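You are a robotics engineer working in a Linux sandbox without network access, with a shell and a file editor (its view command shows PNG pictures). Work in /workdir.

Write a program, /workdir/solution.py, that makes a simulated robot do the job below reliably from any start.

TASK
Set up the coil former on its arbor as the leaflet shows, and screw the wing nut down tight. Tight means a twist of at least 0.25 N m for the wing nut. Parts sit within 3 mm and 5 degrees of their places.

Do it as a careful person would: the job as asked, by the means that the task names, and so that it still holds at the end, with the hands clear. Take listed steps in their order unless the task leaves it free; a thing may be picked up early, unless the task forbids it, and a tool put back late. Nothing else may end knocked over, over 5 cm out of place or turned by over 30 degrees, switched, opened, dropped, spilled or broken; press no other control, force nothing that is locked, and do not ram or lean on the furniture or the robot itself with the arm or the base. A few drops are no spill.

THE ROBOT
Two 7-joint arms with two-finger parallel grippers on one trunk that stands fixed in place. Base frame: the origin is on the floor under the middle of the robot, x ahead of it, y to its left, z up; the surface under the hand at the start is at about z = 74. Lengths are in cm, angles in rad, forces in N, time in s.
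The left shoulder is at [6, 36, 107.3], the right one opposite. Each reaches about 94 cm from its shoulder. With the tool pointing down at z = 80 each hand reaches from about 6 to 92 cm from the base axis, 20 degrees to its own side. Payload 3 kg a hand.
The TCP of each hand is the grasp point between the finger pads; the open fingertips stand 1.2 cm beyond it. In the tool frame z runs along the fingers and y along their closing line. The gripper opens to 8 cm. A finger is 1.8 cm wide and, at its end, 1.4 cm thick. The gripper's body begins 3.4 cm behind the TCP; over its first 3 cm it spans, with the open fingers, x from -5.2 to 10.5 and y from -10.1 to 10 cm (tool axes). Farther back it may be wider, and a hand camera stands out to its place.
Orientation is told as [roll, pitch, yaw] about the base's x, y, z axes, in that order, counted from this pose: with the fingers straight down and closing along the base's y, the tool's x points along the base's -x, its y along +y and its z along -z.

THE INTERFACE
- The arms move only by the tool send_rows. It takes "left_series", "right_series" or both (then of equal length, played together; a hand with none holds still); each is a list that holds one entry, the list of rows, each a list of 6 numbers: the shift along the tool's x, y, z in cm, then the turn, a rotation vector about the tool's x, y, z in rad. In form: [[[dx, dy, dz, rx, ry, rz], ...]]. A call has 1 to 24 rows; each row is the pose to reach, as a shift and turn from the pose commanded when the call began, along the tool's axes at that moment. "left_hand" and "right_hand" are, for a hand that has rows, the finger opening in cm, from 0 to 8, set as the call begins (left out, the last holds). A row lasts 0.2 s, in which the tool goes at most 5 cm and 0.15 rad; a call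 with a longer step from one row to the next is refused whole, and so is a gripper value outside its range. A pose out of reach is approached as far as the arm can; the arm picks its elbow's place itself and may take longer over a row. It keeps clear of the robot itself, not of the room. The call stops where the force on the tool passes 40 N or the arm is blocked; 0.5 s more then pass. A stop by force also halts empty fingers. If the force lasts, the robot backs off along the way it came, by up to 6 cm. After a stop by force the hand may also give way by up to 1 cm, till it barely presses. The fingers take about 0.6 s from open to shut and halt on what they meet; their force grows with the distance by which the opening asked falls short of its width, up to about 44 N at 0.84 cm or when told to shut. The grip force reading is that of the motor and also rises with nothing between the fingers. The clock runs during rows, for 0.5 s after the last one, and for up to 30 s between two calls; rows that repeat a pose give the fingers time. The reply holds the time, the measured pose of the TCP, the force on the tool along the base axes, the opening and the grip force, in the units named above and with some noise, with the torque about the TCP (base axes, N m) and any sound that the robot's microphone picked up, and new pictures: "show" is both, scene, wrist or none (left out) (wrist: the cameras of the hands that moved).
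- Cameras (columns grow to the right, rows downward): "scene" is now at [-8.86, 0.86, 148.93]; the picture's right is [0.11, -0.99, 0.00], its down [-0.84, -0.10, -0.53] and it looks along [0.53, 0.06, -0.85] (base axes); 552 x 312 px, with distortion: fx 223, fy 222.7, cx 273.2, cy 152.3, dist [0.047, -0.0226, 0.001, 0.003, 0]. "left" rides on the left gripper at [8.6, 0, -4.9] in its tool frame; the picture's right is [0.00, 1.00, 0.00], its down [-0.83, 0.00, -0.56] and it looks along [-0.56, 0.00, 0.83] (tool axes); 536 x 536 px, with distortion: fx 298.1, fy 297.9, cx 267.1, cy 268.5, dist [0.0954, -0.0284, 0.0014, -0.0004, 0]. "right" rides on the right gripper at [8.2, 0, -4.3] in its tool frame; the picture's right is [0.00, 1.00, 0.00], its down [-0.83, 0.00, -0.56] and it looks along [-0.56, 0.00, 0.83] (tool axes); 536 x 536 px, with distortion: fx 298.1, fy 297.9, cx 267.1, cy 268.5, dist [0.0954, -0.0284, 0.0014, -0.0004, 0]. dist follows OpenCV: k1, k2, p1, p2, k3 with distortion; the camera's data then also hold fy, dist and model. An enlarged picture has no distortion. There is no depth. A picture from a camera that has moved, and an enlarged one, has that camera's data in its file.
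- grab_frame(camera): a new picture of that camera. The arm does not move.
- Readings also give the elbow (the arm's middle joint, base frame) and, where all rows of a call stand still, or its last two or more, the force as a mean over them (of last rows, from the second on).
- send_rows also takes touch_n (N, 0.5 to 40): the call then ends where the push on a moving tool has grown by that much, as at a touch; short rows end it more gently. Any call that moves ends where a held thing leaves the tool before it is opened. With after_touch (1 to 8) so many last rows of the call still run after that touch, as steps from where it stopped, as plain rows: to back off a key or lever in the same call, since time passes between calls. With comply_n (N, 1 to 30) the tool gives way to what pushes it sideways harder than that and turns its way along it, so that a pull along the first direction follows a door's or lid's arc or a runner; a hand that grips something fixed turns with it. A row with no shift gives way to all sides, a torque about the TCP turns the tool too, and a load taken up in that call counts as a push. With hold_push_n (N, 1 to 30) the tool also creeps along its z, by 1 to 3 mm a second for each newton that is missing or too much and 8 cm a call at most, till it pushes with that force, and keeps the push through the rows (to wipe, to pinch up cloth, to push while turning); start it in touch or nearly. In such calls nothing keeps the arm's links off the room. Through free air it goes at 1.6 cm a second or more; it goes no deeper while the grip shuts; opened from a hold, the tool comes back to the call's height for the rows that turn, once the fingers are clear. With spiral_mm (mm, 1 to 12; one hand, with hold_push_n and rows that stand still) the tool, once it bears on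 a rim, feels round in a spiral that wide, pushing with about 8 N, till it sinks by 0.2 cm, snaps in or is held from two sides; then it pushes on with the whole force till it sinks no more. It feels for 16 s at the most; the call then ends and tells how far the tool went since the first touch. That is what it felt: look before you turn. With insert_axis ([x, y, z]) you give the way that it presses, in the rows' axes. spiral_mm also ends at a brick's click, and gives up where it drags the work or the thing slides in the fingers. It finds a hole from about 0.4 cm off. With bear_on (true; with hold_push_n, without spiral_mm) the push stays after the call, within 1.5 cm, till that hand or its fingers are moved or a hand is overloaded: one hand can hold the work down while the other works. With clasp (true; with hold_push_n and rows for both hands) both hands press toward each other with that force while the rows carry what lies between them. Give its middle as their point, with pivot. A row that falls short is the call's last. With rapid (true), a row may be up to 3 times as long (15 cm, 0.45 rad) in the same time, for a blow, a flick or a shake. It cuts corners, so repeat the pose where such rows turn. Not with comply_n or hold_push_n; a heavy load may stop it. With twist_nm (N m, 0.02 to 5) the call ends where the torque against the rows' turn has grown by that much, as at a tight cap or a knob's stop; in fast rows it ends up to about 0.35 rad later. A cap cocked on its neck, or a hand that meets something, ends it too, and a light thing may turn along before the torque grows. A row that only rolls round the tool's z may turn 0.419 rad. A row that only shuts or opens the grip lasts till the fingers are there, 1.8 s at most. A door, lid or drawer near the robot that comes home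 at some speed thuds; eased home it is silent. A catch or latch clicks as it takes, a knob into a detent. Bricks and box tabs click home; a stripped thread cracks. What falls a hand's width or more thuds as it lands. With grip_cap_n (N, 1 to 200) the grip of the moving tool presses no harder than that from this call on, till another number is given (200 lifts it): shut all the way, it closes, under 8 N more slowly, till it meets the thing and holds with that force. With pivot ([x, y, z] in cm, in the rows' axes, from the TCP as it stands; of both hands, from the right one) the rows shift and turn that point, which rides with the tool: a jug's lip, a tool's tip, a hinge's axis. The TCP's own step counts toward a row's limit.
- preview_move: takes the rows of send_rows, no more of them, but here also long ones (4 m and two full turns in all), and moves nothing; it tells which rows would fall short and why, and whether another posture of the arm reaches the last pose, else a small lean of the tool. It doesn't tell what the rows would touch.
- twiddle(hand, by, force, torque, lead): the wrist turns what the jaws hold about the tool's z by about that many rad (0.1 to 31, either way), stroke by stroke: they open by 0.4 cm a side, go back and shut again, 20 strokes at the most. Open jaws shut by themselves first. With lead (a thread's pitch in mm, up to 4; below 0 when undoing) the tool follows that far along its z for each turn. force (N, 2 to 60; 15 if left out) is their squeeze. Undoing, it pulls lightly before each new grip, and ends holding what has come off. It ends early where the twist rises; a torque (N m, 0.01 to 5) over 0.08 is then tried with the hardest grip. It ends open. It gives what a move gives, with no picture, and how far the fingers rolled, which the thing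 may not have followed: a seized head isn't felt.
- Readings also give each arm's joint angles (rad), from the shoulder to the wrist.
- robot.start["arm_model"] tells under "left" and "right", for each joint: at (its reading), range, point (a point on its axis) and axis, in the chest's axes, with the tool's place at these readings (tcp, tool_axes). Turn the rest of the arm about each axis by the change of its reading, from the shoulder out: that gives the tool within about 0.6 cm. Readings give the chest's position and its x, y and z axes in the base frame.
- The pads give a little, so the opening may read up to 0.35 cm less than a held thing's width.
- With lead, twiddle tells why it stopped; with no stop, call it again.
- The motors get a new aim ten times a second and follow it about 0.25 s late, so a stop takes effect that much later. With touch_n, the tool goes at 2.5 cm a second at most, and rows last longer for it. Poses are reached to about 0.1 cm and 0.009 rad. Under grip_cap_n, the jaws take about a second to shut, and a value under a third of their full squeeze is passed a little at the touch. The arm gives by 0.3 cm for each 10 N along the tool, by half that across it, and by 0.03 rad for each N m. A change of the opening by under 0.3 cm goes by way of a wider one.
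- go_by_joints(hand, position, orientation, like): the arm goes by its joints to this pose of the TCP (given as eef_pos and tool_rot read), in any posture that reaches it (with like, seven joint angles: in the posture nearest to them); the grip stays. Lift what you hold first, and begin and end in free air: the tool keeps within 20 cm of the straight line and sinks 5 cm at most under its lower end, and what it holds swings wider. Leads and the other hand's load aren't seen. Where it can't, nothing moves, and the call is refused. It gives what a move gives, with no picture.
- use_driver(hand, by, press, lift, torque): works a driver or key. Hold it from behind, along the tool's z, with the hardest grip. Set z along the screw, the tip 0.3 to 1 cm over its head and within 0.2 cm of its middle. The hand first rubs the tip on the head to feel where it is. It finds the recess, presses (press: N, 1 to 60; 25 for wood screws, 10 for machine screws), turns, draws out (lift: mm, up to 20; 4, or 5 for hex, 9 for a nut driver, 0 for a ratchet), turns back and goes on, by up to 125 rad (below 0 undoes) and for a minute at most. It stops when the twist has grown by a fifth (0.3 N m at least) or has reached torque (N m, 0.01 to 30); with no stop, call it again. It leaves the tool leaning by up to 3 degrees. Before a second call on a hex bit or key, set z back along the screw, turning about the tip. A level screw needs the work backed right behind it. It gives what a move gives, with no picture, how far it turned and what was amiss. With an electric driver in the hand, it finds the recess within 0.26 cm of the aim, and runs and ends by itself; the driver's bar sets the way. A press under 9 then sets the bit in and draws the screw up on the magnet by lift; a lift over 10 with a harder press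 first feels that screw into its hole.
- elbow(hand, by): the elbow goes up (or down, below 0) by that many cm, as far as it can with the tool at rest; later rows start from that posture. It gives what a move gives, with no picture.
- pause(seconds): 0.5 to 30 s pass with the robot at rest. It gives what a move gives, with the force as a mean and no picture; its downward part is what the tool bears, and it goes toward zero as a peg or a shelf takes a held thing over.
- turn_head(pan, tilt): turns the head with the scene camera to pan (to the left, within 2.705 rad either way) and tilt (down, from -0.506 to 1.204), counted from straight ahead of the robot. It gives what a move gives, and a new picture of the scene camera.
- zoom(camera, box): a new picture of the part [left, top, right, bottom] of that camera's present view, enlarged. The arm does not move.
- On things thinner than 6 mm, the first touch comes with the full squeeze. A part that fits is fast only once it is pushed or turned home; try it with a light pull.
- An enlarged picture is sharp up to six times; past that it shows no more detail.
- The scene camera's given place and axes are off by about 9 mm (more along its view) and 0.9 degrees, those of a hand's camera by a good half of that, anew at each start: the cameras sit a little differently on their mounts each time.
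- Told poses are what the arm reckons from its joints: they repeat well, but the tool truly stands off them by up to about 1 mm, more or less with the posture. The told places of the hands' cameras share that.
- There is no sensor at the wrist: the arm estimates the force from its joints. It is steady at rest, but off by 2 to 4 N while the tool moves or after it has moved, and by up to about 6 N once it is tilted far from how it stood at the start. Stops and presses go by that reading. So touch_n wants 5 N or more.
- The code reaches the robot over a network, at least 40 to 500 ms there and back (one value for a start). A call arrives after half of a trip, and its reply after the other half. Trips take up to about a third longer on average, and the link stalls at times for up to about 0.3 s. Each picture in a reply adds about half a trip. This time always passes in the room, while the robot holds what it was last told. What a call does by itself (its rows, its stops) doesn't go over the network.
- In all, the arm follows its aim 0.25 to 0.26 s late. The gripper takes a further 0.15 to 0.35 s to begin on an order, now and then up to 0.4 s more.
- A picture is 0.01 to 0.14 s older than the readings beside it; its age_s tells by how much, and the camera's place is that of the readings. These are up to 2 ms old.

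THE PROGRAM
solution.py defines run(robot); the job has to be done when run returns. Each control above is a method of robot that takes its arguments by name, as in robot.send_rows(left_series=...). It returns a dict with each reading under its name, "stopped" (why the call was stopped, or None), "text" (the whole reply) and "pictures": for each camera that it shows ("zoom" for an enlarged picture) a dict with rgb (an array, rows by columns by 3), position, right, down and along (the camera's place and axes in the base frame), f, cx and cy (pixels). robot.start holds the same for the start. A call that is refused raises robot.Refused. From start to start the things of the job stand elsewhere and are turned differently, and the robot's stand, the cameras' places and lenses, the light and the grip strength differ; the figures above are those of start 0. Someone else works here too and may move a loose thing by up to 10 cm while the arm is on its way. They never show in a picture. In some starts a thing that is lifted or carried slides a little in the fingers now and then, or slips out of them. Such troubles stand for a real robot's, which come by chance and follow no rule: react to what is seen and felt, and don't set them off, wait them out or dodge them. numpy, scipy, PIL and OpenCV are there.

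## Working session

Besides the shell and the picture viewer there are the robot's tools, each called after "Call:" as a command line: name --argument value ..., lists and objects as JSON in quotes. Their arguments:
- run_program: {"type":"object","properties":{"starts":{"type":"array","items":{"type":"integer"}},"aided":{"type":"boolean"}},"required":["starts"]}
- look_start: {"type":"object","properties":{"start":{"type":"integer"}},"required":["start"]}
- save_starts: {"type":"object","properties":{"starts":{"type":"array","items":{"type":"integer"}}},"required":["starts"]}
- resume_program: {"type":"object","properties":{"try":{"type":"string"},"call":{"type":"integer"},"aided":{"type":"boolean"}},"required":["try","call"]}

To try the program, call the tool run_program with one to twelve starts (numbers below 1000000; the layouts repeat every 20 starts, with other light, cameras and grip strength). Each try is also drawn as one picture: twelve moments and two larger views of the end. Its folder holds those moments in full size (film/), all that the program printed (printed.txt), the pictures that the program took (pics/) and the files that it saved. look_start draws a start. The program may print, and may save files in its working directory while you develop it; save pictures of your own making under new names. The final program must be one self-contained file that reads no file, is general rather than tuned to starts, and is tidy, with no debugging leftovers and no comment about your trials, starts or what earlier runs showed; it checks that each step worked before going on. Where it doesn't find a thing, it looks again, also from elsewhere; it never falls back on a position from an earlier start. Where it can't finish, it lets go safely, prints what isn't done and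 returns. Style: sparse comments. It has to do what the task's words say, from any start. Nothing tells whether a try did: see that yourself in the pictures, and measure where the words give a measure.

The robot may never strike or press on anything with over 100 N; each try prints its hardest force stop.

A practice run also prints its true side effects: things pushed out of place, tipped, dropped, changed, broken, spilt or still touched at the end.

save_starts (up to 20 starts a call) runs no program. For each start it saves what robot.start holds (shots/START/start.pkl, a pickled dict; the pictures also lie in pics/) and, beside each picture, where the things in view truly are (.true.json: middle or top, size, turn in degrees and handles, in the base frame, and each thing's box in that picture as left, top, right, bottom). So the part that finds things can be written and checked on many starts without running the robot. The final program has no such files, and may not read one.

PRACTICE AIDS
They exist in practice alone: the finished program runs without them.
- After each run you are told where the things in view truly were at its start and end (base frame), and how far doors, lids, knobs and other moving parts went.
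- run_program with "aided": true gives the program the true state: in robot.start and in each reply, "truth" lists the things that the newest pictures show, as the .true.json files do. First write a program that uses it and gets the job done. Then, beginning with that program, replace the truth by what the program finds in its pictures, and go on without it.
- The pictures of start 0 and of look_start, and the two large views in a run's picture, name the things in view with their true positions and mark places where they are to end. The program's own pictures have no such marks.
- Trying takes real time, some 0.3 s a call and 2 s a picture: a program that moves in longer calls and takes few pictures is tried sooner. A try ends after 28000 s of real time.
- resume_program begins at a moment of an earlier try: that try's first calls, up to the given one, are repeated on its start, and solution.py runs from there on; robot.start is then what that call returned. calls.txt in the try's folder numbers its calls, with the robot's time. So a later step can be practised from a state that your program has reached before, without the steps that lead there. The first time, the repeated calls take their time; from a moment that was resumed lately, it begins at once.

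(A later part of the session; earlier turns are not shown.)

```bash
cd /workdir && cat src/a_shapes.py src/c_arm.py
```

```text
"""Builds the coil former on its arbor and screws the wing nut down. Lengths in cm, angles in rad."""
import functools
import heapq
import itertools

import cv2
import numpy as np
from scipy.spatial.transform import Rotation

BENCH = 74.0
UP = np.array([0.0, 0.0, 1.0])
DOWN = np.diag([-1.0, 1.0, -1.0])


# ---------------------------------------------------------------- geometry

def spin(*vector):
    return cv2.Rodrigues(np.array(vector, float))[0]


def spin_of(R):
    return cv2.Rodrigues(np.ascontiguousarray(R))[0].ravel()


def frame(place=(0, 0, 0), R=np.eye(3)):
    T = np.eye(4)
    T[:3, :3], T[:3, 3] = R, place
    return T


def level(x, y, z, yaw):
    return frame((x, y, z), spin(0, 0, yaw))


def shifted(T, *by):
    return frame(T[:3, 3] + by, T[:3, :3])


def inv(T):
    return frame(-T[:3, :3].T @ T[:3, 3], T[:3, :3].T)


def put(T, points):
    return points @ T[:3, :3].T + T[:3, 3]


def unit(v):
    return v / np.maximum(np.linalg.norm(v, axis=-1, keepdims=True), 1e-9)


def yaw_of(T):
    return np.arctan2(T[1, 0], T[0, 0])


def tilt_of(T):
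    return np.arccos(np.clip(T[2, 2], -1, 1))


def apart(A, B):
    return np.linalg.norm(A[:2, 3] - B[:2, 3])


def wrap(angle, period=2 * np.pi):
    return (angle + period / 2) % period - period / 2


def along(corners, step):
    """Points and tangents along a closed polygon."""
    ends = np.roll(corners, -1, axis=0)
    points, tangents = [], []
    for a, b in zip(corners, ends):
        length = np.linalg.norm(b - a)
        if length > 1e-3:
            n = max(1, round(length / step))
            points.append(a + np.outer((np.arange(n) + 0.5) / n, b - a))
            tangents.append(np.tile((b - a) / length, (n, 1)))
    return np.vstack(points), np.vstack(tangents)


class Prism:
    """An upright prism over a rounded rectangle, with chamfered ends."""

    def __init__(self, length, width, radius, bottom, top, chamfer=0.0, x=0.0, y=0.0, facets=8):
        self.middle = np.array([x, y])
        self.core = np.array([length, width]) / 2 - radius
        self.radius, self.bottom, self.top = radius, bottom, top
        self.chamfer, self.facets = chamfer, facets

    def aside(self, P):
        x = np.abs(P[..., 0] - self.middle[0]) - self.core[0]
        y = np.abs(P[..., 1] - self.middle[1]) - self.core[1]
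        return np.hypot(np.maximum(x, 0), np.maximum(y, 0)) + np.minimum(np.maximum(x, y), 0) - self.radius

    def distance(self, P):
        side = self.aside(P)
        end = np.maximum(self.bottom - P[..., 2], P[..., 2] - self.top)
        plain = np.hypot(np.maximum(side, 0), np.maximum(end, 0)) + np.minimum(np.maximum(side, end), 0)
        return np.maximum(plain, (side + end + self.chamfer) * 0.707)

    def outline(self, z, grown=0.0):
        corners = []
        for k, signs in enumerate([(1, 1), (-1, 1), (-1, -1), (1, -1)]):
            a = (k + np.linspace(0, 1, self.facets + 1)) * np.pi / 2
            corners.append(self.middle + self.core * signs + (self.radius + grown) * np.c_[np.cos(a), np.sin(a)])
        corners = np.vstack(corners)
        return np.c_[corners, np.full(len(corners), z)]

    def ring(self, z, grown=0.0, step=0.22):
        return along(self.outline(z, grown), step)

    def rims(self, sign):
        c = self.chamfer
        return [self.ring(self.top, -sign * c), self.ring(self.top - c),
                self.ring(self.bottom + c), self.ring(self.bottom, -sign * c)]

    def flanks(self, eye):
        """The two upright lines along which the eye grazes the side."""
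        heights = np.arange(self.bottom + 0.2, self.top - 0.15, 0.2)
        P = self.ring(0)[0][:, :2]
        ahead, rays = unit(self.middle - eye[:2]), unit(P - eye[:2])
        off = ahead[0] * rays[:, 1] - ahead[1] * rays[:, 0]
        return [(np.c_[np.tile(P[k], (len(heights), 1)), heights], np.tile(UP, (len(heights), 1)))
                for k in (off.argmin(), off.argmax())]

    def cloud(self, step):
        heights = np.linspace(self.bottom, self.top, 2 + int((self.top - self.bottom) / step))
        rim = self.ring(0, step=step)[0]
        rim = rim[::max(1, int(len(rim) * step / (8 * self.core.sum() + 13 * self.radius) * 2))]
        lid = np.array([[x, y, self.top] for x in np.arange(-self.core[0], self.core[0] + 0.01, 2 * step)
                        for y in np.arange(-self.core[1], self.core[1] + 0.01, 2 * step)])
        return np.vstack([rim + z * UP for z in heights] + [lid + np.r_[self.middle, 0]])


def disc(diameter, bottom, top, chamfer=0.0, x=0.0, y=0.0):
    return Prism(diameter, diameter, diameter / 2, bottom, top, chamfer, x, y, 8 if diameter > 1.5 else 5)


def box(x0, x1, y0, y1, z0, z1, radius=0.0):
    return Prism(x1 - x0, y1 - y0, radius, z0, z1, 0.0, (x0 + x1) / 2, (y0 + y1) / 2, 2)


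class Wing:
    """One flat wing of the nut."""
    HALF, REACH, TIP = 0.18, 2.5, 1.64

    def __init__(self, sign):
        self.sign = sign
        self.corners = np.array([[0.9, 0.17], [2.0, 0.75], [self.REACH, self.TIP],
                                 [2.34, 2.27], [1.84, 2.39], [0.9, 1.25]])

    def distance(self, P):
        sides = unit(np.roll(self.corners, -1, axis=0) - self.corners)
        gaps = [(self.sign * P[..., 0] - x) * dz - (P[..., 2] - z) * dx
                for (x, z), (dx, dz) in zip(self.corners, sides)]
        return np.maximum(np.max(gaps, axis=0), np.abs(P[..., 1]) - self.HALF)

    def rims(self, sign=1, step=0.12):
        x, z = self.corners.T
        return [along(np.c_[self.sign * x, np.full(6, y), z], step) for y in (-self.HALF, self.HALF)]

    def flanks(self, eye):
        return []

    def cloud(self, step):
        return np.vstack([points for points, _ in self.rims(step=step)])


class Shape:
    """Solids less holes. The origin is in the middle of the underside, x along the length."""

    def __init__(self, name, solids, holes=(), tint=None):
        self.name, self.solids, self.holes, self.tint = name, solids, holes, tint
        self.body = solids[0]
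        self.length, self.width = 2 * (self.body.core + self.body.radius)
        self.height = self.body.top
        self.middle = self.height / 2 * UP
        if tint is not None:
            self.rims = [r for s in solids for r in s.rims(1)] + [r for h in holes for r in h.rims(-1)]
            self.cloud = np.vstack([s.cloud(0.6) for s in solids])

    def distance(self, P):
        return np.min([s.distance(P) for s in self.solids], axis=0)

    def hides(self, P, eye):
        steps = np.r_[0.06, 0.12, np.arange(0.25, 12, 0.3)]
        rays = P[:, None] + unit(eye - P)[:, None] * steps[:, None]
        depth = self.distance(rays)
        for hole in self.holes:
            side = hole.aside(rays)
            end = np.minimum(hole.top - rays[..., 2], rays[..., 2] - hole.bottom)
            depth = np.maximum(depth, np.maximum(-side, (hole.chamfer - side - end) * 0.707))
        return (depth < -0.015).any(axis=1)

    def edges(self, eye):
        """Points and tangents of the edges that an eye (in this shape's frame) sees."""
        lines = self.rims + [line for s in self.solids for line in s.flanks(eye)]
        P, T = (np.vstack(part) for part in zip(*lines))
        seen = ~self.hides(P, eye)
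        return P[seen], T[seen]

    def sketch(self):
        """A few edge points about the middle, their tangents, and which of them show from each of many sides."""
        P, T = (np.vstack(part) for part in zip(*self.rims))
        P, T = (part[np.linspace(0, len(P) - 1, 150).astype(int)] for part in (P, T))
        sides = unit(np.array([way for way in itertools.product(range(-2, 3), repeat=3) if np.abs(way).max() == 2]))
        return P - self.middle, T, sides, np.array([~self.hides(P, self.middle + 25 * side) for side in sides])


def bores(height):
    return [disc(1.06, 0, height, 0.1), disc(0.68, 0, height, 0.1, 2.1), disc(0.68, 0, height, 0.1, -2.1)]


# A tint is log(green / red), log(green / blue) less the bench's, and how far each strays.
GREY, WOOD = (-0.15, -0.12, 0.07, 0.08), (-0.32, 0.22, 0.13, 0.14)
BROWN, BRASS = (-0.62, 0.15, 0.19, 0.25), (-0.28, 0.65, 0.2, 0.4)

FLANGE, PIN_TOP, THREAD_TOP, STUD_TOP = 4.2, 8.9, 10.8, 11.08
THREAD_PITCH = 0.15
REST_TOP = 1.7
LEAFLET_LEAN = 0.52

ARBOR = Shape("arbor", [
    Prism(13, 7, 0.85, 0, 1.07, 0.14, facets=4), disc(3, 1.07, 3.5),
    Prism(6.4, 3, 1.35, 3.5, FLANGE, 0.04, facets=4),
    disc(0.98, FLANGE, THREAD_TOP), disc(0.79, THREAD_TOP, STUD_TOP),
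    *[disc(0.6, FLANGE - 0.2, PIN_TOP, 0.12, x) for x in (-2.1, 2.1)],
    *[disc(1.0, 0.95, 1.47, 0.08, x, y) for x in (-5.2, 5.2) for y in (-2.2, 2.2)]], tint=GREY)
CHEEK = Shape("cheek", [Prism(11, 5.4, 2.2, 0, 0.5, 0.05, facets=4)],
              bores(0.5) + [Prism(0.9, 0.38, 0.0, 0, 0.5, 0.1, x, facets=1) for x in (-4.65, 4.65)], BROWN)
LARGE = Shape("large block", [Prism(8.8, 3.8, 1.8, 0, 1.6, 0.06, facets=6)], bores(1.6), WOOD)
SMALL = Shape("small block", [Prism(6.6, 2.8, 1.33, 0, 1.6, 0.06, facets=6)], bores(1.6), WOOD)
COLLAR = Shape("collar", [disc(3.8, 0, 1.0, 0.08)], [disc(1.06, 0, 1.0, 0.1)], GREY)
NUT = Shape("wing nut", [disc(2.0, 0, 1.2, 0.05), Wing(1), Wing(-1)], [disc(1.04, 0, 1.2, 0.07)], BRASS)
REST = Shape("rest of one cheek", [box(-4.8, 4.8, -4.4, 4.4, 0, 0.7), box(-3.35, -2.35, -4.4, 4.4, 0.7, REST_TOP),
                                   box(2.35, 3.35, -4.4, 4.4, 0.7, REST_TOP)], tint=WOOD)

LEAFLET_ORDER = [CHEEK, LARGE, CHEEK, SMALL, CHEEK, COLLAR, NUT]
SEATS = FLANGE + np.cumsum([0] + [part.height for part in LEAFLET_ORDER[:-1]])


# ---------------------------------------------------------------- arms

PALM = [box(-2, 2, -9.6, 9.6, -4.4, -3.4), box(-2.6, 2.6, -10.1, 10.1, -7, -4.4),
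        box(-3.2, 3.2, -10.4, 10.4, -10.5, -7), box(-5.4, -3.2, -1.5, 1.5, -8.7, -4.2),
        box(2.5, 8, -0.6, 0.6, -10.5, -7), disc(9.2, -16, -10.5), box(-7.5, 0, -7.5, 0, -16, -10.5, 2.5),
        disc(14, -31, -16)]
FINGERTIP, PALM_GAP = 1.2, 3.15


def fingers(opening):
    w = opening / 2
    steps = [(0.9, 1.4, -0.8, FINGERTIP), (1.0, 1.9, -1.6, -0.8), (1.05, 2.5, -3.6, -1.6)]
    return [box(-x, x, *sorted((s * w, s * (w + thick))), z0, z1) for s in (1, -1) for x, thick, z0, z1 in steps]


def corners(solids):
    return np.vstack([solid.outline(z) for solid in solids for z in (solid.bottom, solid.top)])


def tool(place, yaw, pitch=0.0, roll=0.0):
    return frame(place, spin(0, 0, yaw) @ spin(0, pitch, 0) @ spin(roll, 0, 0) @ DOWN)


class Trouble(Exception):
    """A step that did not work out."""


class Arm:
    """One arm with its camera. Its pose is kept in step with the place that the camera's pictures tell."""

    def __init__(self, robot, side):
        self.robot, self.side = robot, side
        self.sign = 1 if side == "left" else -1
        self.shoulder = np.array([6.0, 36.0 * self.sign, 107.3])
        self.note(robot.start)
        self.lens = View(robot.start["pictures"][side])
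        self.mount = inv(self.reading) @ self.lens.told
        self.fix, self.offset = np.zeros(6), np.zeros(3)
        self.arbor = self.bench = None
        self.parked = False

    def note(self, reply):
        def read(name):
            return np.array(reply[f"{self.side}_{name}"], float)

        self.reading = tool(read("eef_pos"), *read("tool_rot")[::-1])
        self.torque, self.opening = read("ft_torque"), float(read("grip_width"))

    @property
    def pose(self):
        return shifted(self.reading, *self.offset)

    @property
    def camera(self):
        return self.mount @ frame(self.fix[:3], spin(*self.fix[3:]))

    def refit_mount(self, readings, views):
        """Parts the camera's told place on the hand from the offset that stays with the room."""
        A = np.vstack([np.c_[T[:3, :3], np.eye(3)] for T in readings] + [np.c_[np.zeros((3, 3)), 0.2 * np.eye(3)]])
        b = np.concatenate([view.told[:3, 3] - T[:3, 3] for T, view in zip(readings, views)] + [np.zeros(3)])
        self.mount[:3, 3], self.offset = np.linalg.lstsq(A, b, rcond=None)[0].reshape(2, 3)

    def body(self):
        x, _, z = self.camera[:3, 3]
        return PALM + [box(x - 1.7, x + 2.4, -1.7, 1.7, z - 4, z + 0.4)]

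    def midway(self, place):
        """The yaw at which the last joint is in the middle of its range."""
        x, y, _ = place - self.shoulder
        return np.arctan2(y, x) - self.sign * np.pi / 4

    def angles(self, T):
        R = T[:3, :3] @ DOWN
        middle = self.midway(T[:3, 3])
        return np.array([middle + wrap(yaw_of(R) - middle), -np.arcsin(R[2, 0]), np.arctan2(R[2, 1], R[2, 2])])

    def strain(self, T):
        """Under 1 where a pose is within the reach of the arm and the turn of its wrist."""
        wrist = T[:3, 3] - 20.7 * T[:3, 2] - self.shoulder
        out = np.hypot(np.linalg.norm(wrist[:2]) - 8.8, wrist[2])
        return max(abs(self.angles(T)[0] - self.midway(T[:3, 3])) / 2.65, (out / 70.5) ** 3, 22 / out)

    def rows(self, poses):
        steps = [inv(self.pose) @ T for T in poses]
        return [[float(v) for v in (*T[:3, 3], *spin_of(T[:3, :3]))] for T in steps]

    def send(self, rows, opening=None, **options):
        """Runs rows. Gives why they were stopped, or None."""
        if opening is not None:
            options[self.side + "_hand"] = float(opening)
        reply = self.robot.send_rows(**{self.side + "_series": [rows]}, **options)
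        self.note(reply)
        self.parked = False
        return reply["stopped"]

    def line(self, start, goal, step, turn=0.13):
        a, b = self.angles(start), self.angles(goal)
        shift = goal[:3, 3] - start[:3, 3]
        n = int(max(np.linalg.norm(shift) / step, np.linalg.norm(b - a) / turn)) + 1
        return [tool(start[:3, 3] + shift * k / n, *(a + (b - a) * k / n)) for k in range(1, n + 1)]

    def follow(self, poses, opening=None, **options):
        for k in range(0, len(poses), 22):
            rows = self.rows(poses[k:k + 22])
            stopped = self.send(rows + rows[-1:], opening, **options)
            if stopped:
                return stopped

    def go(self, goal, step=4.0, opening=None, **options):
        return self.follow(self.line(self.pose, goal, step), opening, **options)

    def twist(self, angle, step, pitch=0.0, **options):
        """Turns clockwise as seen from above, sinking as a thread of that pitch would."""
        angles = np.linspace(0, angle, min(24, int(abs(angle) / step) + 1) + 1)[1:]
        return self.send([[0.0, 0.0, float(pitch * a / (2 * np.pi)), 0.0, 0.0, float(a)] for a in angles], **options)

    def line_up(self, goal):
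        """The aim moves in steps of about a millimetre: asks again till the nearest one is taken."""
        for _ in range(5):
            miss = inv(self.pose) @ goal
            shift, turn = miss[:3, 3], spin_of(miss[:3, :3])
            shift, turn = shift * (np.abs(shift) > (0.055, 0.055, 0.15)), turn * (np.abs(turn) > 0.008)
            if not shift.any() and not turn.any():
                return
            self.go(self.pose @ frame(shift, spin(*turn)), 0.5)

    def lift(self, by, step=3.0, **options):
        return self.go(shifted(self.pose, 0, 0, by), step, **options)

    def rise(self, height, step=3.0):
        return self.lift(height - self.pose[2, 3], step) if self.pose[2, 3] < height - 0.3 else None

    def arrive(self, goal, stopped):
        miss = inv(goal) @ self.pose
        if stopped or np.linalg.norm(miss[:3, 3]) > 1.0 or np.linalg.norm(spin_of(miss[:3, :3])) > 0.08:
            raise Trouble(f"the {self.side} hand did not get to its place ({stopped or 'out of reach'})")

    def travel(self, goal, over, opening=None):
        """Goes to a pose in free air, crossing no lower than `over`."""
        above = shifted(goal, 0, 0, max(0.0, over - goal[2, 3]))
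        stopped = self.rise(over) or self.go(above, opening=opening)
        if not stopped and above[2, 3] > goal[2, 3] + 0.1:
            stopped = self.go(goal, 2.5)
        self.arrive(goal, stopped)

    def reaches(self, *poses):
        """Asks the robot whether it can go through these poses."""
        chain = [self.pose, *poses]
        path = [T for a, b in zip(chain, chain[1:]) for T in self.line(a, b, 40, 1.2)]
        try:
            return "fall short" not in self.robot.preview_move(**{self.side + "_series": [self.rows(path)]})["text"]
        except self.robot.Refused:
            return True

    def grip(self, opening, cap=200, rows=4):
        self.send([[0.0] * 6] * rows, opening, grip_cap_n=cap)
        return self.opening

    def mean_twist(self):
        twists = []
        for _ in range(3):
            self.note(self.robot.pause(seconds=0.5))
            twists.append(self.torque[2])
        return np.mean(twists)

    def park(self):
        if not self.parked:
            self.rise(BENCH + 37)
            self.go(tool([35, 50 * self.sign, BENCH + 38], 0))
            self.parked = True

    def viewpoint(self, point, distance, yaw, pitch):
        """The pose from which the hand camera looks straight at a point."""
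        R = tool((0, 0, 0), yaw, pitch)[:3, :3]
        return frame(point - R @ (self.camera[:3, 3] + distance * self.camera[:3, 2]), R)

    def view(self, picture, blinds=(), bench=None):
        view = View(picture, self.fix, blinds, bench)
        self.bench = view.bench
        self.offset = (view.told @ inv(self.mount))[:3, 3] - self.reading[:3, 3]
        view.blinds.append((Shape("fingers", fingers(self.opening)), self.pose))
        return view

    def snap(self):
        return self.view(self.robot.grab_frame(camera=self.side)["pictures"][self.side])

    def zoom(self, points, margin=1.0, blinds=()):
        """An enlarged picture that holds these points."""
        self.lens.told = self.pose @ self.mount
        self.lens.mount(self.fix)
        pixels = self.lens.project(points)
        low, high, size = pixels.min(axis=0), pixels.max(axis=0), self.lens.size[0]
        half = np.clip((high - low).max() / 2 + margin * self.lens.scale(points.mean(axis=0)), size / 10, size / 2)
        middle = np.clip((low + high) / 2, half, size - half)
        reply = self.robot.zoom(camera=self.side, box=[float(v) for v in (*(middle - half), *(middle + half))])
        return self.view(reply["pictures"]["zoom"], blinds, self.bench)
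```

```bash
cd /workdir && cat src/d_job.py
```

```text
# ---------------------------------------------------------------- parts and grasps

OVER = BENCH + 15.5
SEEN = 0.45
TIGHT = 0.6

# How far a fit may stray along and about a part's axes.
LYING, ASKEW, ANY_WAY = (1, 1, 0, 0, 0, 0.3), (0.2, 0.2, 0.05, 0.02, 0.02, 0.05), (1, 1, 1, 0.3, 0.3, 0.3)
IN_HAND, ON_STUD = (0.7, 0.15, 0.4, 0.03, 0.15, 0.05), (0.06, 0.06, 0.4, 0.04, 0.04, 0.2)
ANY_YAW = np.arange(0, np.pi, np.pi / 26)

# The hand's pitch over the bench is bounded by its camera one way and by its wrist the other.
PITCHES = (-0.45, 0.9)


class Part:
    """A thing with its pose. It is askew unless it lies flat on the bench or on the cheek rest."""

    def __init__(self, shape, pose, askew=False):
        self.shape, self.pose, self.askew = shape, pose, askew

    @property
    def points(self):
        return put(self.pose, self.shape.cloud)

    @property
    def middle(self):
        return put(self.pose, self.shape.middle)

    def gap(self, points):
        return self.shape.distance(put(inv(self.pose), points)).min(initial=9)


class Grasp:
    """`approach` is the open hand in the part's frame, `held` the part in the hand once the fingers have centred it.

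    The fingertips reach `cover` past the point that they close on. Without a pitch the hand leans with the part.
    """

    def __init__(self, part, turn, across, cover, shift, aside, pitch):
        shape = part.shape
        height = Wing.TIP if across and shape is NUT else shape.height / 2
        grip = level(0, 0, height, turn + across * np.pi / 2) @ frame((shift, 0, 0))
        up = (part.pose @ grip)[2, :3]
        self.upright = pitch is None and not across
        self.roll = 0.0
        if pitch is None:
            pitch = 0.0
        else:
            self.roll = np.arcsin(np.clip(up[1], -1, 1))
            grip = grip @ frame(R=spin(0, np.arctan2(up[0], up[2]), 0) @ spin(-self.roll, 0, 0))
        hold = grip @ tool((0, 0, FINGERTIP - cover + 0.5 * abs(pitch)), 0, pitch)
        self.approach, self.held = hold @ frame((0, aside, 0)), inv(hold)
        self.lead_in = grip[:3, 2]
        self.span = (2 * Wing.REACH if shape is NUT else shape.length) if across else shape.width
        skew = abs(np.sin(turn)) * (shape is NUT)
        self.opening = min(8.0, self.span + 1.4 + 2 * abs(aside) + 4 * skew)
        self.cost = (0.5 * abs(aside) + 0.3 * abs(shift) + 2 * abs(pitch) + 0.6 * across + skew - cover
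                     + 3 * abs(self.roll) + 6 * abs(righting(shape, self.held)[1]))


def righting(shape, held):
    """The hand's pitch that sets a held part down best, and the tilt that the part is left with."""
    ideal = wrap(np.arctan2(held[0, 2], -held[2, 2]), 2 * np.pi if shape is NUT else np.pi)
    pitch = np.clip(ideal, *PITCHES)
    return pitch, ideal - pitch


def grasps(part, upright):
    shape = part.shape
    covers = {CHEEK: (0.65, 0.15), LARGE: (0.2,), SMALL: (0.4,), COLLAR: (0.35,), NUT: (0.45,)}[shape]
    turns = {COLLAR: np.arange(0, 3, np.pi / 12), NUT: (0, 0.3, -0.3, 0.6, -0.6)}.get(shape, (0,))
    shifts = {CHEEK: (1, 2.5), LARGE: (1, 2), SMALL: (1,)}.get(shape, () if upright else (0.55,))
    aside = {CHEEK: 0.6, LARGE: 1.2}.get(shape, 1.6)
    pitches = [None] + ([] if upright else [0.22, -0.22, 0.42, -0.42] + [0.0] * part.askew)
    for flip, pitch in itertools.product((0, np.pi), pitches):
        ways = [(turn, False, cover, shift, side) for turn, cover, shift, side
                in itertools.product(turns, covers, (0, *shifts, *np.negative(shifts)), (0, aside, -aside))
                if not (shape is NUT and turn and side)]
        if not upright:
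            ways += [(0, True, cover, 0, 0) for cover in {SMALL: (0.4,), NUT: (0.9, 0.7, 0.48)}.get(shape, ())]
        for turn, *way in ways:
            grasp = Grasp(part, flip + turn, *way, pitch)
            if abs(grasp.roll) < 0.42 and (part.pose @ grasp.approach)[2, 2] < -0.8:
                yield grasp


# ---------------------------------------------------------------- the workplace

class Workplace:
    """What is known of the bench, and the ways to look at it."""

    def __init__(self, robot):
        self.robot = robot
        self.left, self.right = self.arms = Arm(robot, "left"), Arm(robot, "right")
        self.arm = self.right
        self.arbor = self.foot = self.overview = self.stage = self.load = None
        self.loose, self.rests = [], []
        self.built = 0
        self.chance = np.random.default_rng(0)

    def use(self, arm):
        for other in self.arms:
            if other is not arm:
                other.park()
        self.arm = arm
        if self.arbor is not None:
            if arm.arbor is None:
                self.calibrate()
            self.arbor = arm.arbor

    def stack(self, count):
        seated = zip(LEAFLET_ORDER[:count], SEATS)
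        return [Part(ARBOR, self.arbor)] + [Part(shape, shifted(self.arbor, 0, 0, seat)) for shape, seat in seated]

    def things(self, step, but=None):
        """Everything but one part, as it will stand at this step."""
        loose = [part for part in self.loose if part is not but and part.shape in LEAFLET_ORDER[step:]]
        return self.stack(step) + self.rests + loose

    def obstacles(self, step, but=None):
        return np.vstack([thing.points for thing in self.things(step, but)])

    def blinds(self, things):
        return [(thing.shape, thing.pose) for thing in things]

    def height(self, T):
        return T[2, 3] - self.arbor[2, 3]

    def lying(self, shape):
        return [part for part in self.loose if part.shape is shape]

    def missing(self):
        wanted = LEAFLET_ORDER[self.built:]
        return [shape for shape in dict.fromkeys(wanted) if len(self.lying(shape)) < wanted.count(shape)]

    def before_leaflet(self, points):
        _, y, z = put(inv(self.foot), points).T
        return (z * np.sin(LEAFLET_LEAN) - y * np.cos(LEAFLET_LEAN)).min()

    def room(self, arm, T, opening, points):
        """The least gap between the hand and the points, the leaflet or the bench."""
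        body, jaws = arm.body(), fingers(opening)
        hull, tips = put(T, corners(body)), put(T, corners(jaws))
        lowest = tips[:, 2].min()
        P = put(inv(T), points[points[:, 2] > lowest - 0.08])
        P = P[np.hypot(P[:, 0], P[:, 1]) < 13.5]
        return min(*[solid.distance(P).min(initial=9) for solid in body + jaws], self.before_leaflet(hull),
                   self.before_leaflet(tips), hull[:, 2].min() - BENCH, 1 + 5 * (lowest - self.arbor[2, 3]))

    def on_stage(self, points):
        """Whether only bare bench and the things of this job were at these places to begin with."""
        return sample(self.stage, self.overview.project(points))

    def find_arbor(self):
        scene = self.robot.start["pictures"]["scene"]
        aim = scene["position"] + scene["along"] * (BENCH - scene["position"][2]) / scene["along"][2]
        for arm in self.arms:
            arm.rise(BENCH + 37)
        for arm, dx, dy in [(self.right, 4, -5), (self.left, 4, 15), (self.right, 15, -20), (self.right, -10, -10)]:
            self.use(arm)
            arm.travel(tool([min(aim[0] + dx, 62), aim[1] + dy, BENCH + 34], 0, 0.45), BENCH + 34)
            view = arm.snap()
            for T, _ in proposals(view, ARBOR, view.eye + (3, 0, 0), 36, BENCH, 2):
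                T = T @ level(0, 0, 0, np.pi * (T[:2, 1] @ T[:2, 3] < 0))
                T, support = sighting(arm.zoom(put(T, ARBOR.cloud), 2), T)
                if support > SEEN:
                    self.arbor = level(*T[:2, 3], BENCH, yaw_of(T))
                    return self.use(arm)
        raise Trouble("the arbor was not found")

    def calibrate(self):
        arm, middle = self.arm, self.arbor[:3, 3] + 4.5 * UP
        views, sightings, readings = [], [], []
        for turn, pitch in [(-1.5, 0.45), (-0.5, 0.0), (0.5, 0.5), (1.5, 0.0), (1.0, 0.3), (-1.0, 0.15), (0.0, 0.3)]:
            pose = arm.viewpoint(middle, 23, arm.midway(middle) + arm.sign * turn, pitch)
            if arm.strain(pose) > 1 or not arm.reaches(pose):
                continue
            arm.travel(pose, OVER + 2)
            if arm.bench is None:
                arm.snap()
            view = arm.zoom(put(self.arbor, ARBOR.cloud), 1.8)
            T, support = sighting(view, self.arbor)
            if support > SEEN:
                views, sightings, readings = views + [view], sightings + [T], readings + [arm.reading]
            if len(views) >= 4:
                arbor, fix, support = calibrate(views, sightings, self.arbor)
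                if support > SEEN:
                    arm.arbor, arm.fix = arbor, fix
                    return arm.refit_mount(readings, views)
        raise Trouble(f"the {arm.side} camera could not make out the arbor")

    def overviews(self):
        """Pictures of the bench from above, each with the point under it, for as long as a part is missing."""
        for x, y in [(0, -5), (14, -8), (-14, -8), (0, -16), (0, 3)]:
            middle = put(self.arbor, np.array([x, y, 0]))
            pose = self.arm.viewpoint(middle, 42, yaw_of(self.arbor) + np.pi / 2, 0.5)
            if self.missing() and self.arm.strain(pose) < 1 and self.arm.reaches(pose):
                self.arm.travel(pose, OVER)
                yield self.arm.snap(), middle

    def take_stock(self):
        """Finds the leaflet and the parts as they are laid out, and notes what else stands on the bench."""
        self.loose, self.foot = [], None
        for view, middle in self.overviews():
            if self.foot is None:
                self.overview, self.foot = view, leaflet_foot(view, self.arbor)
            for shape in self.missing() if self.foot is not None else ():
                self.spot(view, middle, shape)
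        if self.foot is None:
            raise Trouble("the leaflet was not found")
        self.rests = [Part(REST, shifted(part.pose, 0, 0, -REST_TOP))
                      for part in self.lying(CHEEK) if self.height(part.pose) > 1]
        own = [silhouette(self.overview, thing.shape, thing.pose, 1.0) for thing in self.things(0)]
        self.stage = cv2.medianBlur(np.uint8(bare(self.overview, 0.15) | np.any(own, axis=0)), 7)

    def spot(self, view, middle, shape):
        height = middle[2] + REST_TOP * (shape is CHEEK)
        for T, _ in proposals(view, shape, middle, 34, height, LEAFLET_ORDER.count(shape) + 3):
            taken = [self.arbor] + [part.pose for part in self.loose]
            in_front = self.before_leaflet(T[None, :3, 3]) > 1
            if shape in self.missing() and in_front and all(apart(T, S) > 2.5 for S in taken):
                guesses = [T @ level(0, 0, 0, yaw) for yaw in (ANY_YAW[::2] if shape is NUT else [0])]
                if shape is CHEEK:
                    ray = T[:3, 3] - view.eye
                    guesses.append(shifted(T, *(-REST_TOP * ray / ray[2])))
                T, support = best_fit(self.close_up(Part(shape, T), 1.5), shape, guesses, 1.0, LYING)
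                if support > SEEN:
                    self.loose.append(Part(shape, T))

    def close_up(self, part, margin):
        return self.arm.zoom(part.points, margin, self.blinds(self.stack(self.built)))

    def confirm(self, part, reach):
        """Measures a part's place anew. One that is not there is given up as missing."""
        view = self.close_up(part, reach + 0.5)
        T, support = best_fit(view, part.shape, [part.pose], reach, ASKEW if part.askew else LYING)
        if support < SEEN - 0.1 * part.askew or apart(T, part.pose) > 1.5 * reach:
            self.loose.remove(part)
            return False
        part.pose = T
        return True

    def search(self):
        """Finds the missing parts, however they lie."""
        tried = []
        for view, middle in self.overviews():
            if not tried:
                for part in [part for part in self.loose if view.holds(view.project(part.points)).all()]:
                    self.confirm(part, 0.6)
                green = bare(view, 0.1)
                self.rests = [rest for rest in self.rests if sample(green, view.project(rest.points[None])).mean() < 0.6]
            for shape in self.missing():
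                view.blinds += self.blinds(self.things(self.built))
                for point in self.strays(view, middle, shape):
                    fresh = all(other is not shape or np.linalg.norm(point - there) > 1.5 for other, there in tried)
                    if shape in self.missing() and fresh:
                        tried.append((shape, point))
                        self.examine(shape, point)
        for shape in self.missing():
            raise Trouble(f"the {shape.name} was not found")

    def strays(self, view, middle, shape):
        """Points on the bench where an overview shows this shape's tint and no known thing."""
        P = from_above(view, middle, 36, BENCH + 1.5, 0.25)[2]
        tinted = sample(unexplained(view, shape), view.project(P)) * self.on_stage(P)
        tinted = cv2.GaussianBlur(tinted, (0, 0), 1.2 * shape.width)
        for _ in range(2 + len(LEAFLET_ORDER[self.built:]) // 3):
            k = np.unravel_index(tinted.argmax(), tinted.shape)
            if tinted[k] > 0.06:
                yield P[k]
            tinted[np.linalg.norm(P - P[k], axis=2) < 1.5 + shape.length / 2] = 0

    def look_round(self, point, size):
        """Pictures of a point from up to three sides, none of them across the arbor."""
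        x, y, _ = point - self.arbor[:3, 3]
        inward = np.arctan2(-y, -x) if np.hypot(x, y) > 3 else yaw_of(self.arbor) + np.pi / 2
        box = point + np.array(list(itertools.product((-size, size), repeat=3))) * (0.7, 0.7, 0.3)
        points = self.obstacles(self.built)
        for arm in sorted(self.arms, key=lambda arm: arm.strain(tool(point + 15 * UP, arm.midway(point))) > 0.8
                          or 0.5 * (arm is not self.arm)):
            self.use(arm)
            poses = [arm.viewpoint(point, 27, inward + turn, 0.05) for turn in (1.5, -1.5, 0, 0.8, -0.8, 2.3, -2.3)]
            poses = (T for T in poses if arm.strain(T) < 0.97 and self.room(arm, T, 8, points) > 1.5 and arm.reaches(T))
            poses = sorted(itertools.islice(poses, 3), key=lambda T: arm.angles(T)[0])
            if len(poses) > 1:
                for T in poses:
                    arm.travel(T, OVER + 2, 8)
                    yield arm.zoom(box, 0, self.blinds(self.things(self.built)))
                return

    def examine(self, shape, point, guesses=()):
        """Looks for a part at a point from several sides, and takes note of it. Tells whether it is there."""
        if np.linalg.norm(point[:2] - self.arbor[:2, 3]) < 5:
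            point = np.r_[point[:2], self.arbor[2, 3] + (SEATS[self.built] + PIN_TOP) / 2]
        views = list(self.look_round(point, shape.length / 2 + 3))
        if not views:
            return False
        core, things = shape.body.ring(shape.height / 2, -0.25)[0], self.things(self.built)

        def possible(T):
            return min(thing.gap(put(T, core)) for thing in things) > -0.15

        poses = [*guesses, *itertools.islice(filter(possible, hunt(views, shape, point, self.chance)), 5)]
        found = [fit(views, shape, T, ANY_WAY) for T in poses]
        T, support = max((entry for entry in found if possible(entry[0])), key=lambda entry: entry[1], default=(None, 0))
        if support > SEEN:
            self.take_note(shape, T)
        return support > SEEN

    def take_note(self, shape, T):
        if T[2, 2] < 0 and shape is not NUT:
            T = T @ frame(2 * shape.middle, spin(np.pi, 0, 0))
        floor = REST_TOP * (self.height(T) > 1)
        if self.seated(shape, T, 0.3):
            self.built += 1
        elif tilt_of(T) < 0.1 - shape.length / 200 and abs(self.height(T) - floor) < 0.25:
            self.loose.append(Part(shape, level(*T[:2, 3], self.arbor[2, 3] + floor, yaw_of(T))))
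        else:
            self.loose.append(Part(shape, T, True))

    def seated(self, shape, T, slack):
        in_line = shape is COLLAR or abs(wrap(yaw_of(T) - yaw_of(self.arbor), np.pi)) < 0.1
        return (shape is LEAFLET_ORDER[self.built] and shape is not NUT and in_line and apart(T, self.arbor) < 0.3
                and abs(self.height(T) - SEATS[self.built]) < slack and tilt_of(T) < 0.07)

    def on_stud(self, height, yaws):
        """Looks, from where the hand is, for the part of this step on the stud. Gives its pose or None."""
        shape = LEAFLET_ORDER[self.built]
        guesses = [self.arbor @ level(0, 0, height, yaw) for yaw in yaws]
        view = self.arm.zoom(np.vstack([put(T, shape.cloud) for T in guesses]), 1.0, [(ARBOR, self.arbor)])
        T, support = best_fit(view, shape, guesses, 0.1, ON_STUD)
        return T if support > SEEN else None

    def in_hand(self):
        """Measures anew how the load sits in the fingers."""
        shape, T = self.load.shape, self.arm.pose @ self.load.pose
        view = self.arm.zoom(put(T, shape.cloud), 0.8)
        found = [best_fit(view, shape, [T], 0.1, IN_HAND)]
        if found[0][1] < 0.72:
            yaws = np.arange(-0.6, 0.61, 0.15) if shape is NUT else [0]
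            guesses = [self.arm.pose @ frame(R=spin(0, tilt, 0) @ spin(0, 0, yaw)) @ self.load.pose
                       for tilt in np.arange(-0.4, 0.41, 0.1) for yaw in yaws]
            found.append(best_fit(view, shape, guesses, 1.2, IN_HAND))
        T, support = max(found, key=lambda entry: entry[1])
        if support < SEEN:
            raise Trouble(f"the {shape.name} does not sit in the fingers as it should")
        self.load.pose = inv(self.arm.pose) @ T
```

```bash
cd /workdir && cat src/e_job.py
```

```text
# ---------------------------------------------------------------- the job

class Job(Workplace):
    def __init__(self, robot):
        super().__init__(robot)
        self.setbacks = 0

    # planning

    def seat(self, arm):
        """The arbor's pose, end for end if that spares the wrist."""
        return min((self.arbor @ level(0, 0, 0, yaw) for yaw in (0, np.pi)),
                   key=lambda S: abs(wrap(yaw_of(S) - arm.midway(S[:3, 3]))))

    def plans(self, part, step, to_fit):
        """Arms and grasps that can take a part at this step, the best first; with to_fit, on to the arbor."""
        points, queue = self.obstacles(step, part), []
        reach = {arm: arm.strain(self.seat(arm) @ tool((0, 0, PIN_TOP), 0)) * to_fit for arm in self.arms}
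        for k, (arm, grasp) in enumerate(itertools.product(self.arms, grasps(part, to_fit))):
            T = part.pose @ grasp.approach
            strain = max(arm.strain(T), arm.strain(shifted(T, 0, 0, 14)), reach[arm])
            if strain < 1:
                whim = self.chance.uniform(0, 0.4 * max(0, self.setbacks - 1))
                cost = grasp.cost + max(strain, 4 * strain - 2.55) + 0.4 * (arm is not self.arm) + whim
                heapq.heappush(queue, (cost, k, False, arm, grasp))
        while queue:
            cost, k, checked, arm, grasp = heapq.heappop(queue)
            if checked:
                yield arm, grasp
                continue
            T = part.pose @ grasp.approach
            room = self.room(arm, T, grasp.opening, points)
            if room > 0.35 and all(self.room(arm, shifted(T, 0, 0, z), grasp.opening, points) > 0.35 for z in (3, 6)):
                heapq.heappush(queue, (cost + 2 * max(0, 1 - room), k, True, arm, grasp))

    def free_spots(self, part):
        """Places of bare bench in front of the arbor, the nearest first."""
        points = self.obstacles(self.built)
        around = corners([disc(d, 0, 0) for d in np.arange(2, part.shape.length + 9, 2)])
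        spots = [self.arbor @ level(x, y, 0, 0) for x in range(-24, 25, 3) for y in range(-6, -25, -3)]
        gaps = [np.linalg.norm(points[:, :2] - spot[:2, 3], axis=1).min() - part.shape.length / 2 for spot in spots]
        for spot, gap in sorted(zip(spots, gaps), key=lambda entry: apart(entry[0], part.pose) - 3 * min(entry[1], 4)):
            if gap > 1 and apart(spot, self.arbor) > 12 and self.on_stage(put(spot, around)[None]).mean() > 0.95:
                yield spot

    def shoves(self, part):
        """Ways to slide a part into the open with one finger of the open hand, the best first."""
        points, found = self.obstacles(self.built, part), []
        for angle, length in itertools.product(yaw_of(self.arbor) + np.arange(12) * np.pi / 6, (2.5, 4, 6)):
            heading = np.array([np.cos(angle), np.sin(angle), 0])
            end = Part(part.shape, shifted(part.pose, *(length * heading)))
            out, gap = apart(end.pose, self.arbor), min(end.gap(points), self.before_leaflet(end.points))
            if gap < 0.3 or out > max(15, apart(part.pose, self.arbor)):
                continue
            middle = part.points.mean(axis=0)
            behind = middle + heading * (((part.points - middle) @ heading).min() - 1.9)
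            for arm, quarter, finger, pitch in itertools.product(self.arms, range(4), (4.7, -4.7), (0, 0.35, -0.35)):
                T = tool([*behind[:2], self.arbor[2, 3] + 1.4 + 0.5 * abs(pitch)], angle + quarter * np.pi / 2, pitch)
                start = T @ frame((0, finger, 0))
                gain = min(out, 13) + min(gap, 3) - abs(pitch) - (arm is not self.arm)
                found.append((gain, arm, [shifted(start, *(k * heading)) for k in np.linspace(0, length + 1, 3)]))
        for _, arm, path in sorted(found, key=lambda entry: -entry[0]):
            if (arm.strain(path[0]) < 0.95 and self.room(arm, path[0], 8, np.vstack([points, part.points])) > 0.35
                    and all(self.room(arm, T, 8, points) > 0.35 for T in path[1:])):
                yield arm, path

    # handling

    def pick(self, part, to_fit):
        """Takes a part by the best plan that the arm can follow. Tells whether there was one."""
        for arm, grasp in itertools.islice(self.plans(part, self.built, to_fit), 12):
            self.use(arm)
            T = part.pose @ grasp.approach
            if arm.reaches(shifted(T, 0, 0, 14), T):
                break
        else:
            return False
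        arm.travel(shifted(T, 0, 0, 7), OVER, grasp.opening)
        if not self.confirm(part, 1.0):
            raise Trouble(f"the {part.shape.name} is not where it was")
        T = part.pose @ grasp.approach
        if self.room(arm, T, grasp.opening, self.obstacles(self.built, part)) < 0.15:
            raise Trouble(f"there is no room to take the {part.shape.name}")
        near = shifted(T, *(2 * part.pose[:3, :3] @ grasp.lead_in))
        arm.go(shifted(near, 0, 0, 3), 1.5)
        way = arm.line(arm.pose, near, 0.5) + arm.line(near, T, 0.5)
        if arm.follow(way, touch_n=9) and arm.pose[2, 3] > T[2, 3] + 0.3:
            self.loose.remove(part)
            raise Trouble(f"the hand met something over the {part.shape.name}")
        if not part.askew and not self.confirm(part, 0.5):
            raise Trouble(f"the {part.shape.name} is not where it was")
        self.loose.remove(part)
        if abs(arm.grip(0) - grasp.span + 0.1) > 0.4:
            arm.grip(grasp.opening)
            raise Trouble(f"the fingers missed the {part.shape.name}")
        self.load = Part(part.shape, grasp.held)
        return True

    def carry(self, goal):
        """Takes the load to a pose, no higher above the bench than the things on the way ask for."""
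        arm, shape = self.arm, self.load.shape
        points = self.obstacles(self.built)

        def lowest(T):
            near = apart(T, self.arbor) < 6 + shape.length / 2 and apart(goal, self.arbor) < 3
            for z in np.arange(goal[2, 3] if near else BENCH + 3, OVER + 3, 0.5):
                S = shifted(T, 0, 0, z - T[2, 3])
                load = Part(shape, S @ self.load.pose)
                if (load.gap(points) > 0.9 and load.points[:, 2].min() > BENCH + 1.5
                        and (near or self.room(arm, S, arm.opening, points) > 1.2)):
                    return z
            return OVER + 3

        way = [arm.pose, *arm.line(arm.pose, goal, 3.0)]
        heights = np.maximum([lowest(T) for T in way], np.r_[arm.pose[2, 3], np.zeros(len(way) - 2), goal[2, 3]])
        heights = np.minimum(np.maximum.accumulate(heights), np.maximum.accumulate(heights[::-1])[::-1])
        marks = [arm.pose]
        for k, z in enumerate(np.maximum(heights[:-1], heights[1:])):
            marks += [shifted(T, 0, 0, z - T[2, 3]) for T in way[k:k + 2]]
        legs = [(a, b) for a, b in zip(marks, marks[1:] + [goal]) if np.abs(a - b).max() > 1e-6]
        stopped = arm.follow([T for a, b in legs for T in arm.line(a, b, 3.1, 0.14)])
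        if arm.opening < 0.8:
            raise Trouble(f"the {shape.name} slipped out of the fingers")
        arm.arrive(goal, stopped)

    def release(self):
        self.arm.grip(min(8.0, self.arm.opening + 1.2))
        self.load = None
        self.arm.rise(OVER, 2.0)

    def lay_down(self):
        """Sets the load on bare bench, as near upright as the hand can, and looks how it has come to lie."""
        arm, shape, held = self.arm, self.load.shape, self.load.pose
        pitch, tilt = righting(shape, held)
        if shape is NUT and abs(tilt) > 0.7:
            pitch = np.clip(pitch + tilt - np.copysign(np.pi / 2, tilt), *PITCHES)
        lows = np.vstack([put(held, shape.cloud), corners(fingers(arm.opening))])
        points, step = self.obstacles(self.built), LEAFLET_ORDER.index(shape, self.built)
        yaws = arm.angles(arm.pose)[0] + np.pi / 4 * np.array([0, 1, -1, 2, -2, 3, -3, 4])
        for spot in itertools.islice(self.free_spots(Part(shape, arm.pose @ held)), 25):
            for yaw in yaws:
                T = tool((0, 0, 0), yaw, pitch)
                T[:3, 3] = spot[:3, 3] - np.r_[put(T @ held, shape.middle)[:2], put(T, lows)[:, 2].min()]
                flat = Part(shape, spot @ level(0, 0, 0, yaw_of(T @ held) - yaw_of(spot)))
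                if (arm.strain(T) < 0.9 and self.room(arm, shifted(T, 0, 0, 0.2), 8, points) > 0.5
                        and any(self.plans(flat, step, True)) and arm.reaches(T, shifted(T, 0, 0, 13))):
                    self.carry(shifted(T, 0, 0, 1.5))
                    arm.go(T, 0.3, touch_n=7)
                    self.release()
                    return self.examine(shape, flat.middle, [flat.pose])
        raise Trouble(f"there is no free place for the {shape.name}")

    def nudge(self, part):
        """Slides a part that cannot be grasped. Tells whether there was a way to."""
        for arm, path in itertools.islice(self.shoves(part), 12):
            self.use(arm)
            if arm.reaches(shifted(path[0], 0, 0, 14), *path):
                arm.travel(shifted(path[0], 0, 0, 11), OVER, 8)
                self.loose.remove(part)
                if arm.go(path[0], 0.5, touch_n=9) or arm.go(path[-1], 0.4, touch_n=12):
                    raise Trouble(f"the hand met something beside the {part.shape.name}")
                arm.go(shifted(path[-1], *(0.4 * unit(path[0][:3, 3] - path[-1][:3, 3]))), 0.5)
                return True
        return False

    def relocate(self, part):
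        """Moves a part to where it can be taken. Tells whether there was a way to."""
        if self.pick(part, False):
            self.lay_down()
            return True
        return self.nudge(part)

    def make_way(self):
        """Moves one part that could not be taken when its turn comes. Tells whether it moved one."""
        for step, shape in list(enumerate(LEAFLET_ORDER))[self.built:]:
            parts = self.lying(shape)
            later_cheek = shape is CHEEK and step > self.built
            if not later_cheek and not any(any(self.plans(part, step, True)) for part in parts):
                if any(self.relocate(part) for part in parts):
                    return True
        return False

    # building

    def bring_over(self, seat, aside):
        """Holds the load level just over the stud."""
        self.carry(shifted(seat, 0, 0, STUD_TOP + 1.2) @ inv(self.load.pose))
        self.in_hand()
        if self.load.shape in (COLLAR, NUT):
            seat = level(*seat[:3, 3], yaw_of(self.arm.pose @ self.load.pose))
        goal = seat @ level(*aside[:2], STUD_TOP + 0.6, aside[2]) @ inv(self.load.pose)
        if self.arm.go(goal, 0.5, touch_n=15):
            raise Trouble(f"the {self.load.shape.name} met something over the stud")
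        self.arm.line_up(goal)

    def nearest_seat(self, low, high):
        """The load's pose at the arbor's foot that asks the least turn of a hand between these turns of the wrist."""
        arm, middle = self.arm, self.arm.midway(self.arbor[:3, 3])
        now, ahead = arm.angles(arm.pose)[0], yaw_of(arm.pose @ self.load.pose) - arm.angles(arm.pose)[0]
        if self.load.shape in (COLLAR, NUT):
            return level(*self.arbor[:3, 3], np.clip(now, middle + low, middle + high) + ahead)
        yaws = [middle + wrap(yaw_of(self.arbor) + flip - ahead - middle) for flip in (0, np.pi)]
        yaws = [yaw for yaw in yaws if low < yaw - middle < high]
        return level(*self.arbor[:3, 3], min(yaws, key=lambda yaw: abs(yaw - now)) + ahead)

    def slip_on(self):
        """Lowers the load over stud and pins as far as the hand can follow, and lets it slide home."""
        arm, shape = self.arm, self.load.shape
        for aside in [(0, 0, 0), (0, 0, 0), (0.15, 0, 0), (-0.15, 0, 0), (0, 0.15, 0.03), (0, -0.15, -0.03)]:
            self.bring_over(self.nearest_seat(-2.0, 2.0), aside)
            start = self.height(arm.pose @ self.load.pose)
            end = max(SEATS[self.built] + 0.05, start - self.height(arm.pose) + STUD_TOP - PALM_GAP)
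            arm.lift(end - start, 0.3, touch_n=18)
            if arm.opening < 0.8 or self.height(arm.pose @ self.load.pose) < max(end + 0.35, PIN_TOP - 1.0):
                return self.release()
        raise Trouble(f"the {shape.name} would not go on the arbor")

    def check_step(self):
        """Counts the step as done only if its part is seen in its seat."""
        shape, seat = LEAFLET_ORDER[self.built], SEATS[self.built]
        self.arm.grip(8, rows=2)
        T = self.on_stud(seat, [0])
        if T is not None and self.seated(shape, T, 0.2):
            self.built += 1
        else:
            self.examine(shape, self.arbor[:3, 3], [shifted(self.arbor, 0, 0, seat)])

    def start_nut(self):
        """Sets the nut on the stud and gives it its first turn under a light push."""
        arm, middle = self.arm, self.arm.midway(self.arbor[:3, 3])
        for aside in [(0, 0, 0), (0, 0, 0), (0.15, 0, 0), (-0.15, 0, 0), (0, 0.15, 0), (0, -0.15, 0)]:
            self.bring_over(self.nearest_seat(-0.2, 2.0), aside)
            arm.lift(THREAD_TOP - 0.3 - self.height(arm.pose @ self.load.pose), 0.15, touch_n=9)
            if arm.opening < 0.8:
                raise Trouble("the wing nut slipped out of the fingers")
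            if self.height(arm.pose @ self.load.pose) < STUD_TOP - 0.05:
                self.load = None
                return arm.twist(min(3.5, arm.angles(arm.pose)[0] - middle + 2.3), 0.25, hold_push_n=4, twist_nm=0.3)
        raise Trouble("the wing nut would not go on the stud")

    def screw_down(self, height):
        """Turns the nut by half turns, gripping it anew where it is seen, till it bears on the collar."""
        arm, middle, seat = self.arm, self.arm.midway(self.arbor[:3, 3]), SEATS[-1]
        heights = []
        while len(heights) < 5 or heights[-5] > heights[-1] + 0.12:
            arm.grip(6.5)
            nut = self.on_stud(height, ANY_YAW)
            if nut is None:
                raise Trouble("the wing nut is not on the stud")
            height, yaw = self.height(nut), middle + 1 + wrap(yaw_of(nut) - middle - 1, np.pi)
            heights.append(height)
            arm.twist(arm.angles(arm.pose)[0] - yaw, 0.3)
            arm.line_up(tool([*nut[:2, 3], self.arbor[2, 3] + max(height, seat) + 1.5], yaw))
            if abs(arm.grip(0) - NUT.width) > 0.4:
                raise Trouble("the fingers missed the wing nut")
            push = {"hold_push_n": 4} if height > THREAD_TOP - 0.05 else {"pitch": THREAD_PITCH}
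            if arm.twist(yaw - middle + np.pi / 2, 0.25 if height > seat + 0.25 else 0.13, twist_nm=0.3, **push):
                if height > seat + 0.4:
                    arm.twist(-min(1.5, middle + 2.6 - arm.angles(arm.pose)[0]), 0.15, THREAD_PITCH)
                elif self.tighten():
                    self.built += 1
                    return
        raise Trouble("the wing nut does not run down")

    def tighten(self):
        """Turns on in small steps. Tells whether the twist that goes when the fingers let go was enough."""
        arm = self.arm
        for _ in range(10):
            if arm.torque[2] > TIGHT + 0.15:
                break
            arm.twist(0.02, 0.008)
        twist = arm.mean_twist()
        arm.grip(6.5)
        twist -= arm.mean_twist()
        print(f"The wing nut took a twist of {twist:.2f} N m.")
        return twist > TIGHT - 0.15

    def advance(self):
        """Fits the next part, or first moves one that lies askew or out of the fingers' reach."""
        shape = LEAFLET_ORDER[self.built]
        parts = sorted(self.lying(shape), key=lambda part: (not part.askew, apart(part.pose, self.arbor)))
        first = parts[0]
        if shape is NUT and apart(first.pose, self.arbor) < 0.3 and tilt_of(first.pose) < 0.15:
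            self.loose.remove(first)
            self.use(min(self.arms, key=lambda arm: np.linalg.norm(arm.shoulder - first.middle)))
            self.arm.travel(self.seat(self.arm) @ tool((0, 0, self.height(first.pose) + 2.5), 0), OVER, 6.5)
            return self.screw_down(self.height(first.pose))
        askew = [part for part in self.loose if part.askew]
        if any(self.relocate(part) for part in askew if part is not first or not any(self.plans(part, self.built, True))):
            return
        if not askew and self.make_way():
            return
        if not any(self.pick(part, True) for part in ([first] if askew else parts)):
            raise Trouble(f"the {shape.name} is out of reach")
        if shape is NUT:
            self.start_nut()
            self.screw_down(THREAD_TOP)
        else:
            self.slip_on()
            self.check_step()

    def free_hand(self):
        """Lays down what the hand still carries, or lets go of what is fixed, and draws back."""
        if self.load is not None and self.arm.grip(0) > 0.8:
            self.lay_down()
        elif self.load is None and self.arm.opening < 3:
            self.arm.grip(self.arm.opening + 1.2)
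        self.load = None
        self.arm.rise(OVER, 2.0)

    def get_bearings(self):
        self.free_hand()
        if self.arbor is None:
            self.find_arbor()
        if self.stage is None:
            for arm in self.arms:
                self.use(arm)
            self.take_stock()
        self.search()

    def build(self):
        troubled = True
        for _ in range(45):
            step = self.built
            try:
                if troubled or self.missing():
                    self.get_bearings()
                    troubled = False
                self.advance()
            except (Trouble, self.robot.Refused) as trouble:
                print(f"Trouble: {trouble}.")
                troubled = True
            self.setbacks = 0 if self.built > step else self.setbacks + 1
            if self.built == len(LEAFLET_ORDER) or self.setbacks > 10:
                return

    def withdraw(self):
        """Leaves both hands empty and clear of the work."""
        try:
            self.free_hand()
        except (Trouble, self.robot.Refused):
            self.arm.lift(BENCH + 1.5 - self.arm.pose[2, 3], 0.5, touch_n=7)
            self.release()
        for arm in self.arms:
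            arm.park()


def run(robot):
    job = Job(robot)
    try:
        job.build()
    finally:
        job.withdraw()
    left = [shape.name for shape in LEAFLET_ORDER[job.built:]]
    print("Not done: " + ", ".join(left) + "." if left else "Done: the former is built and the wing nut is tight.")
```

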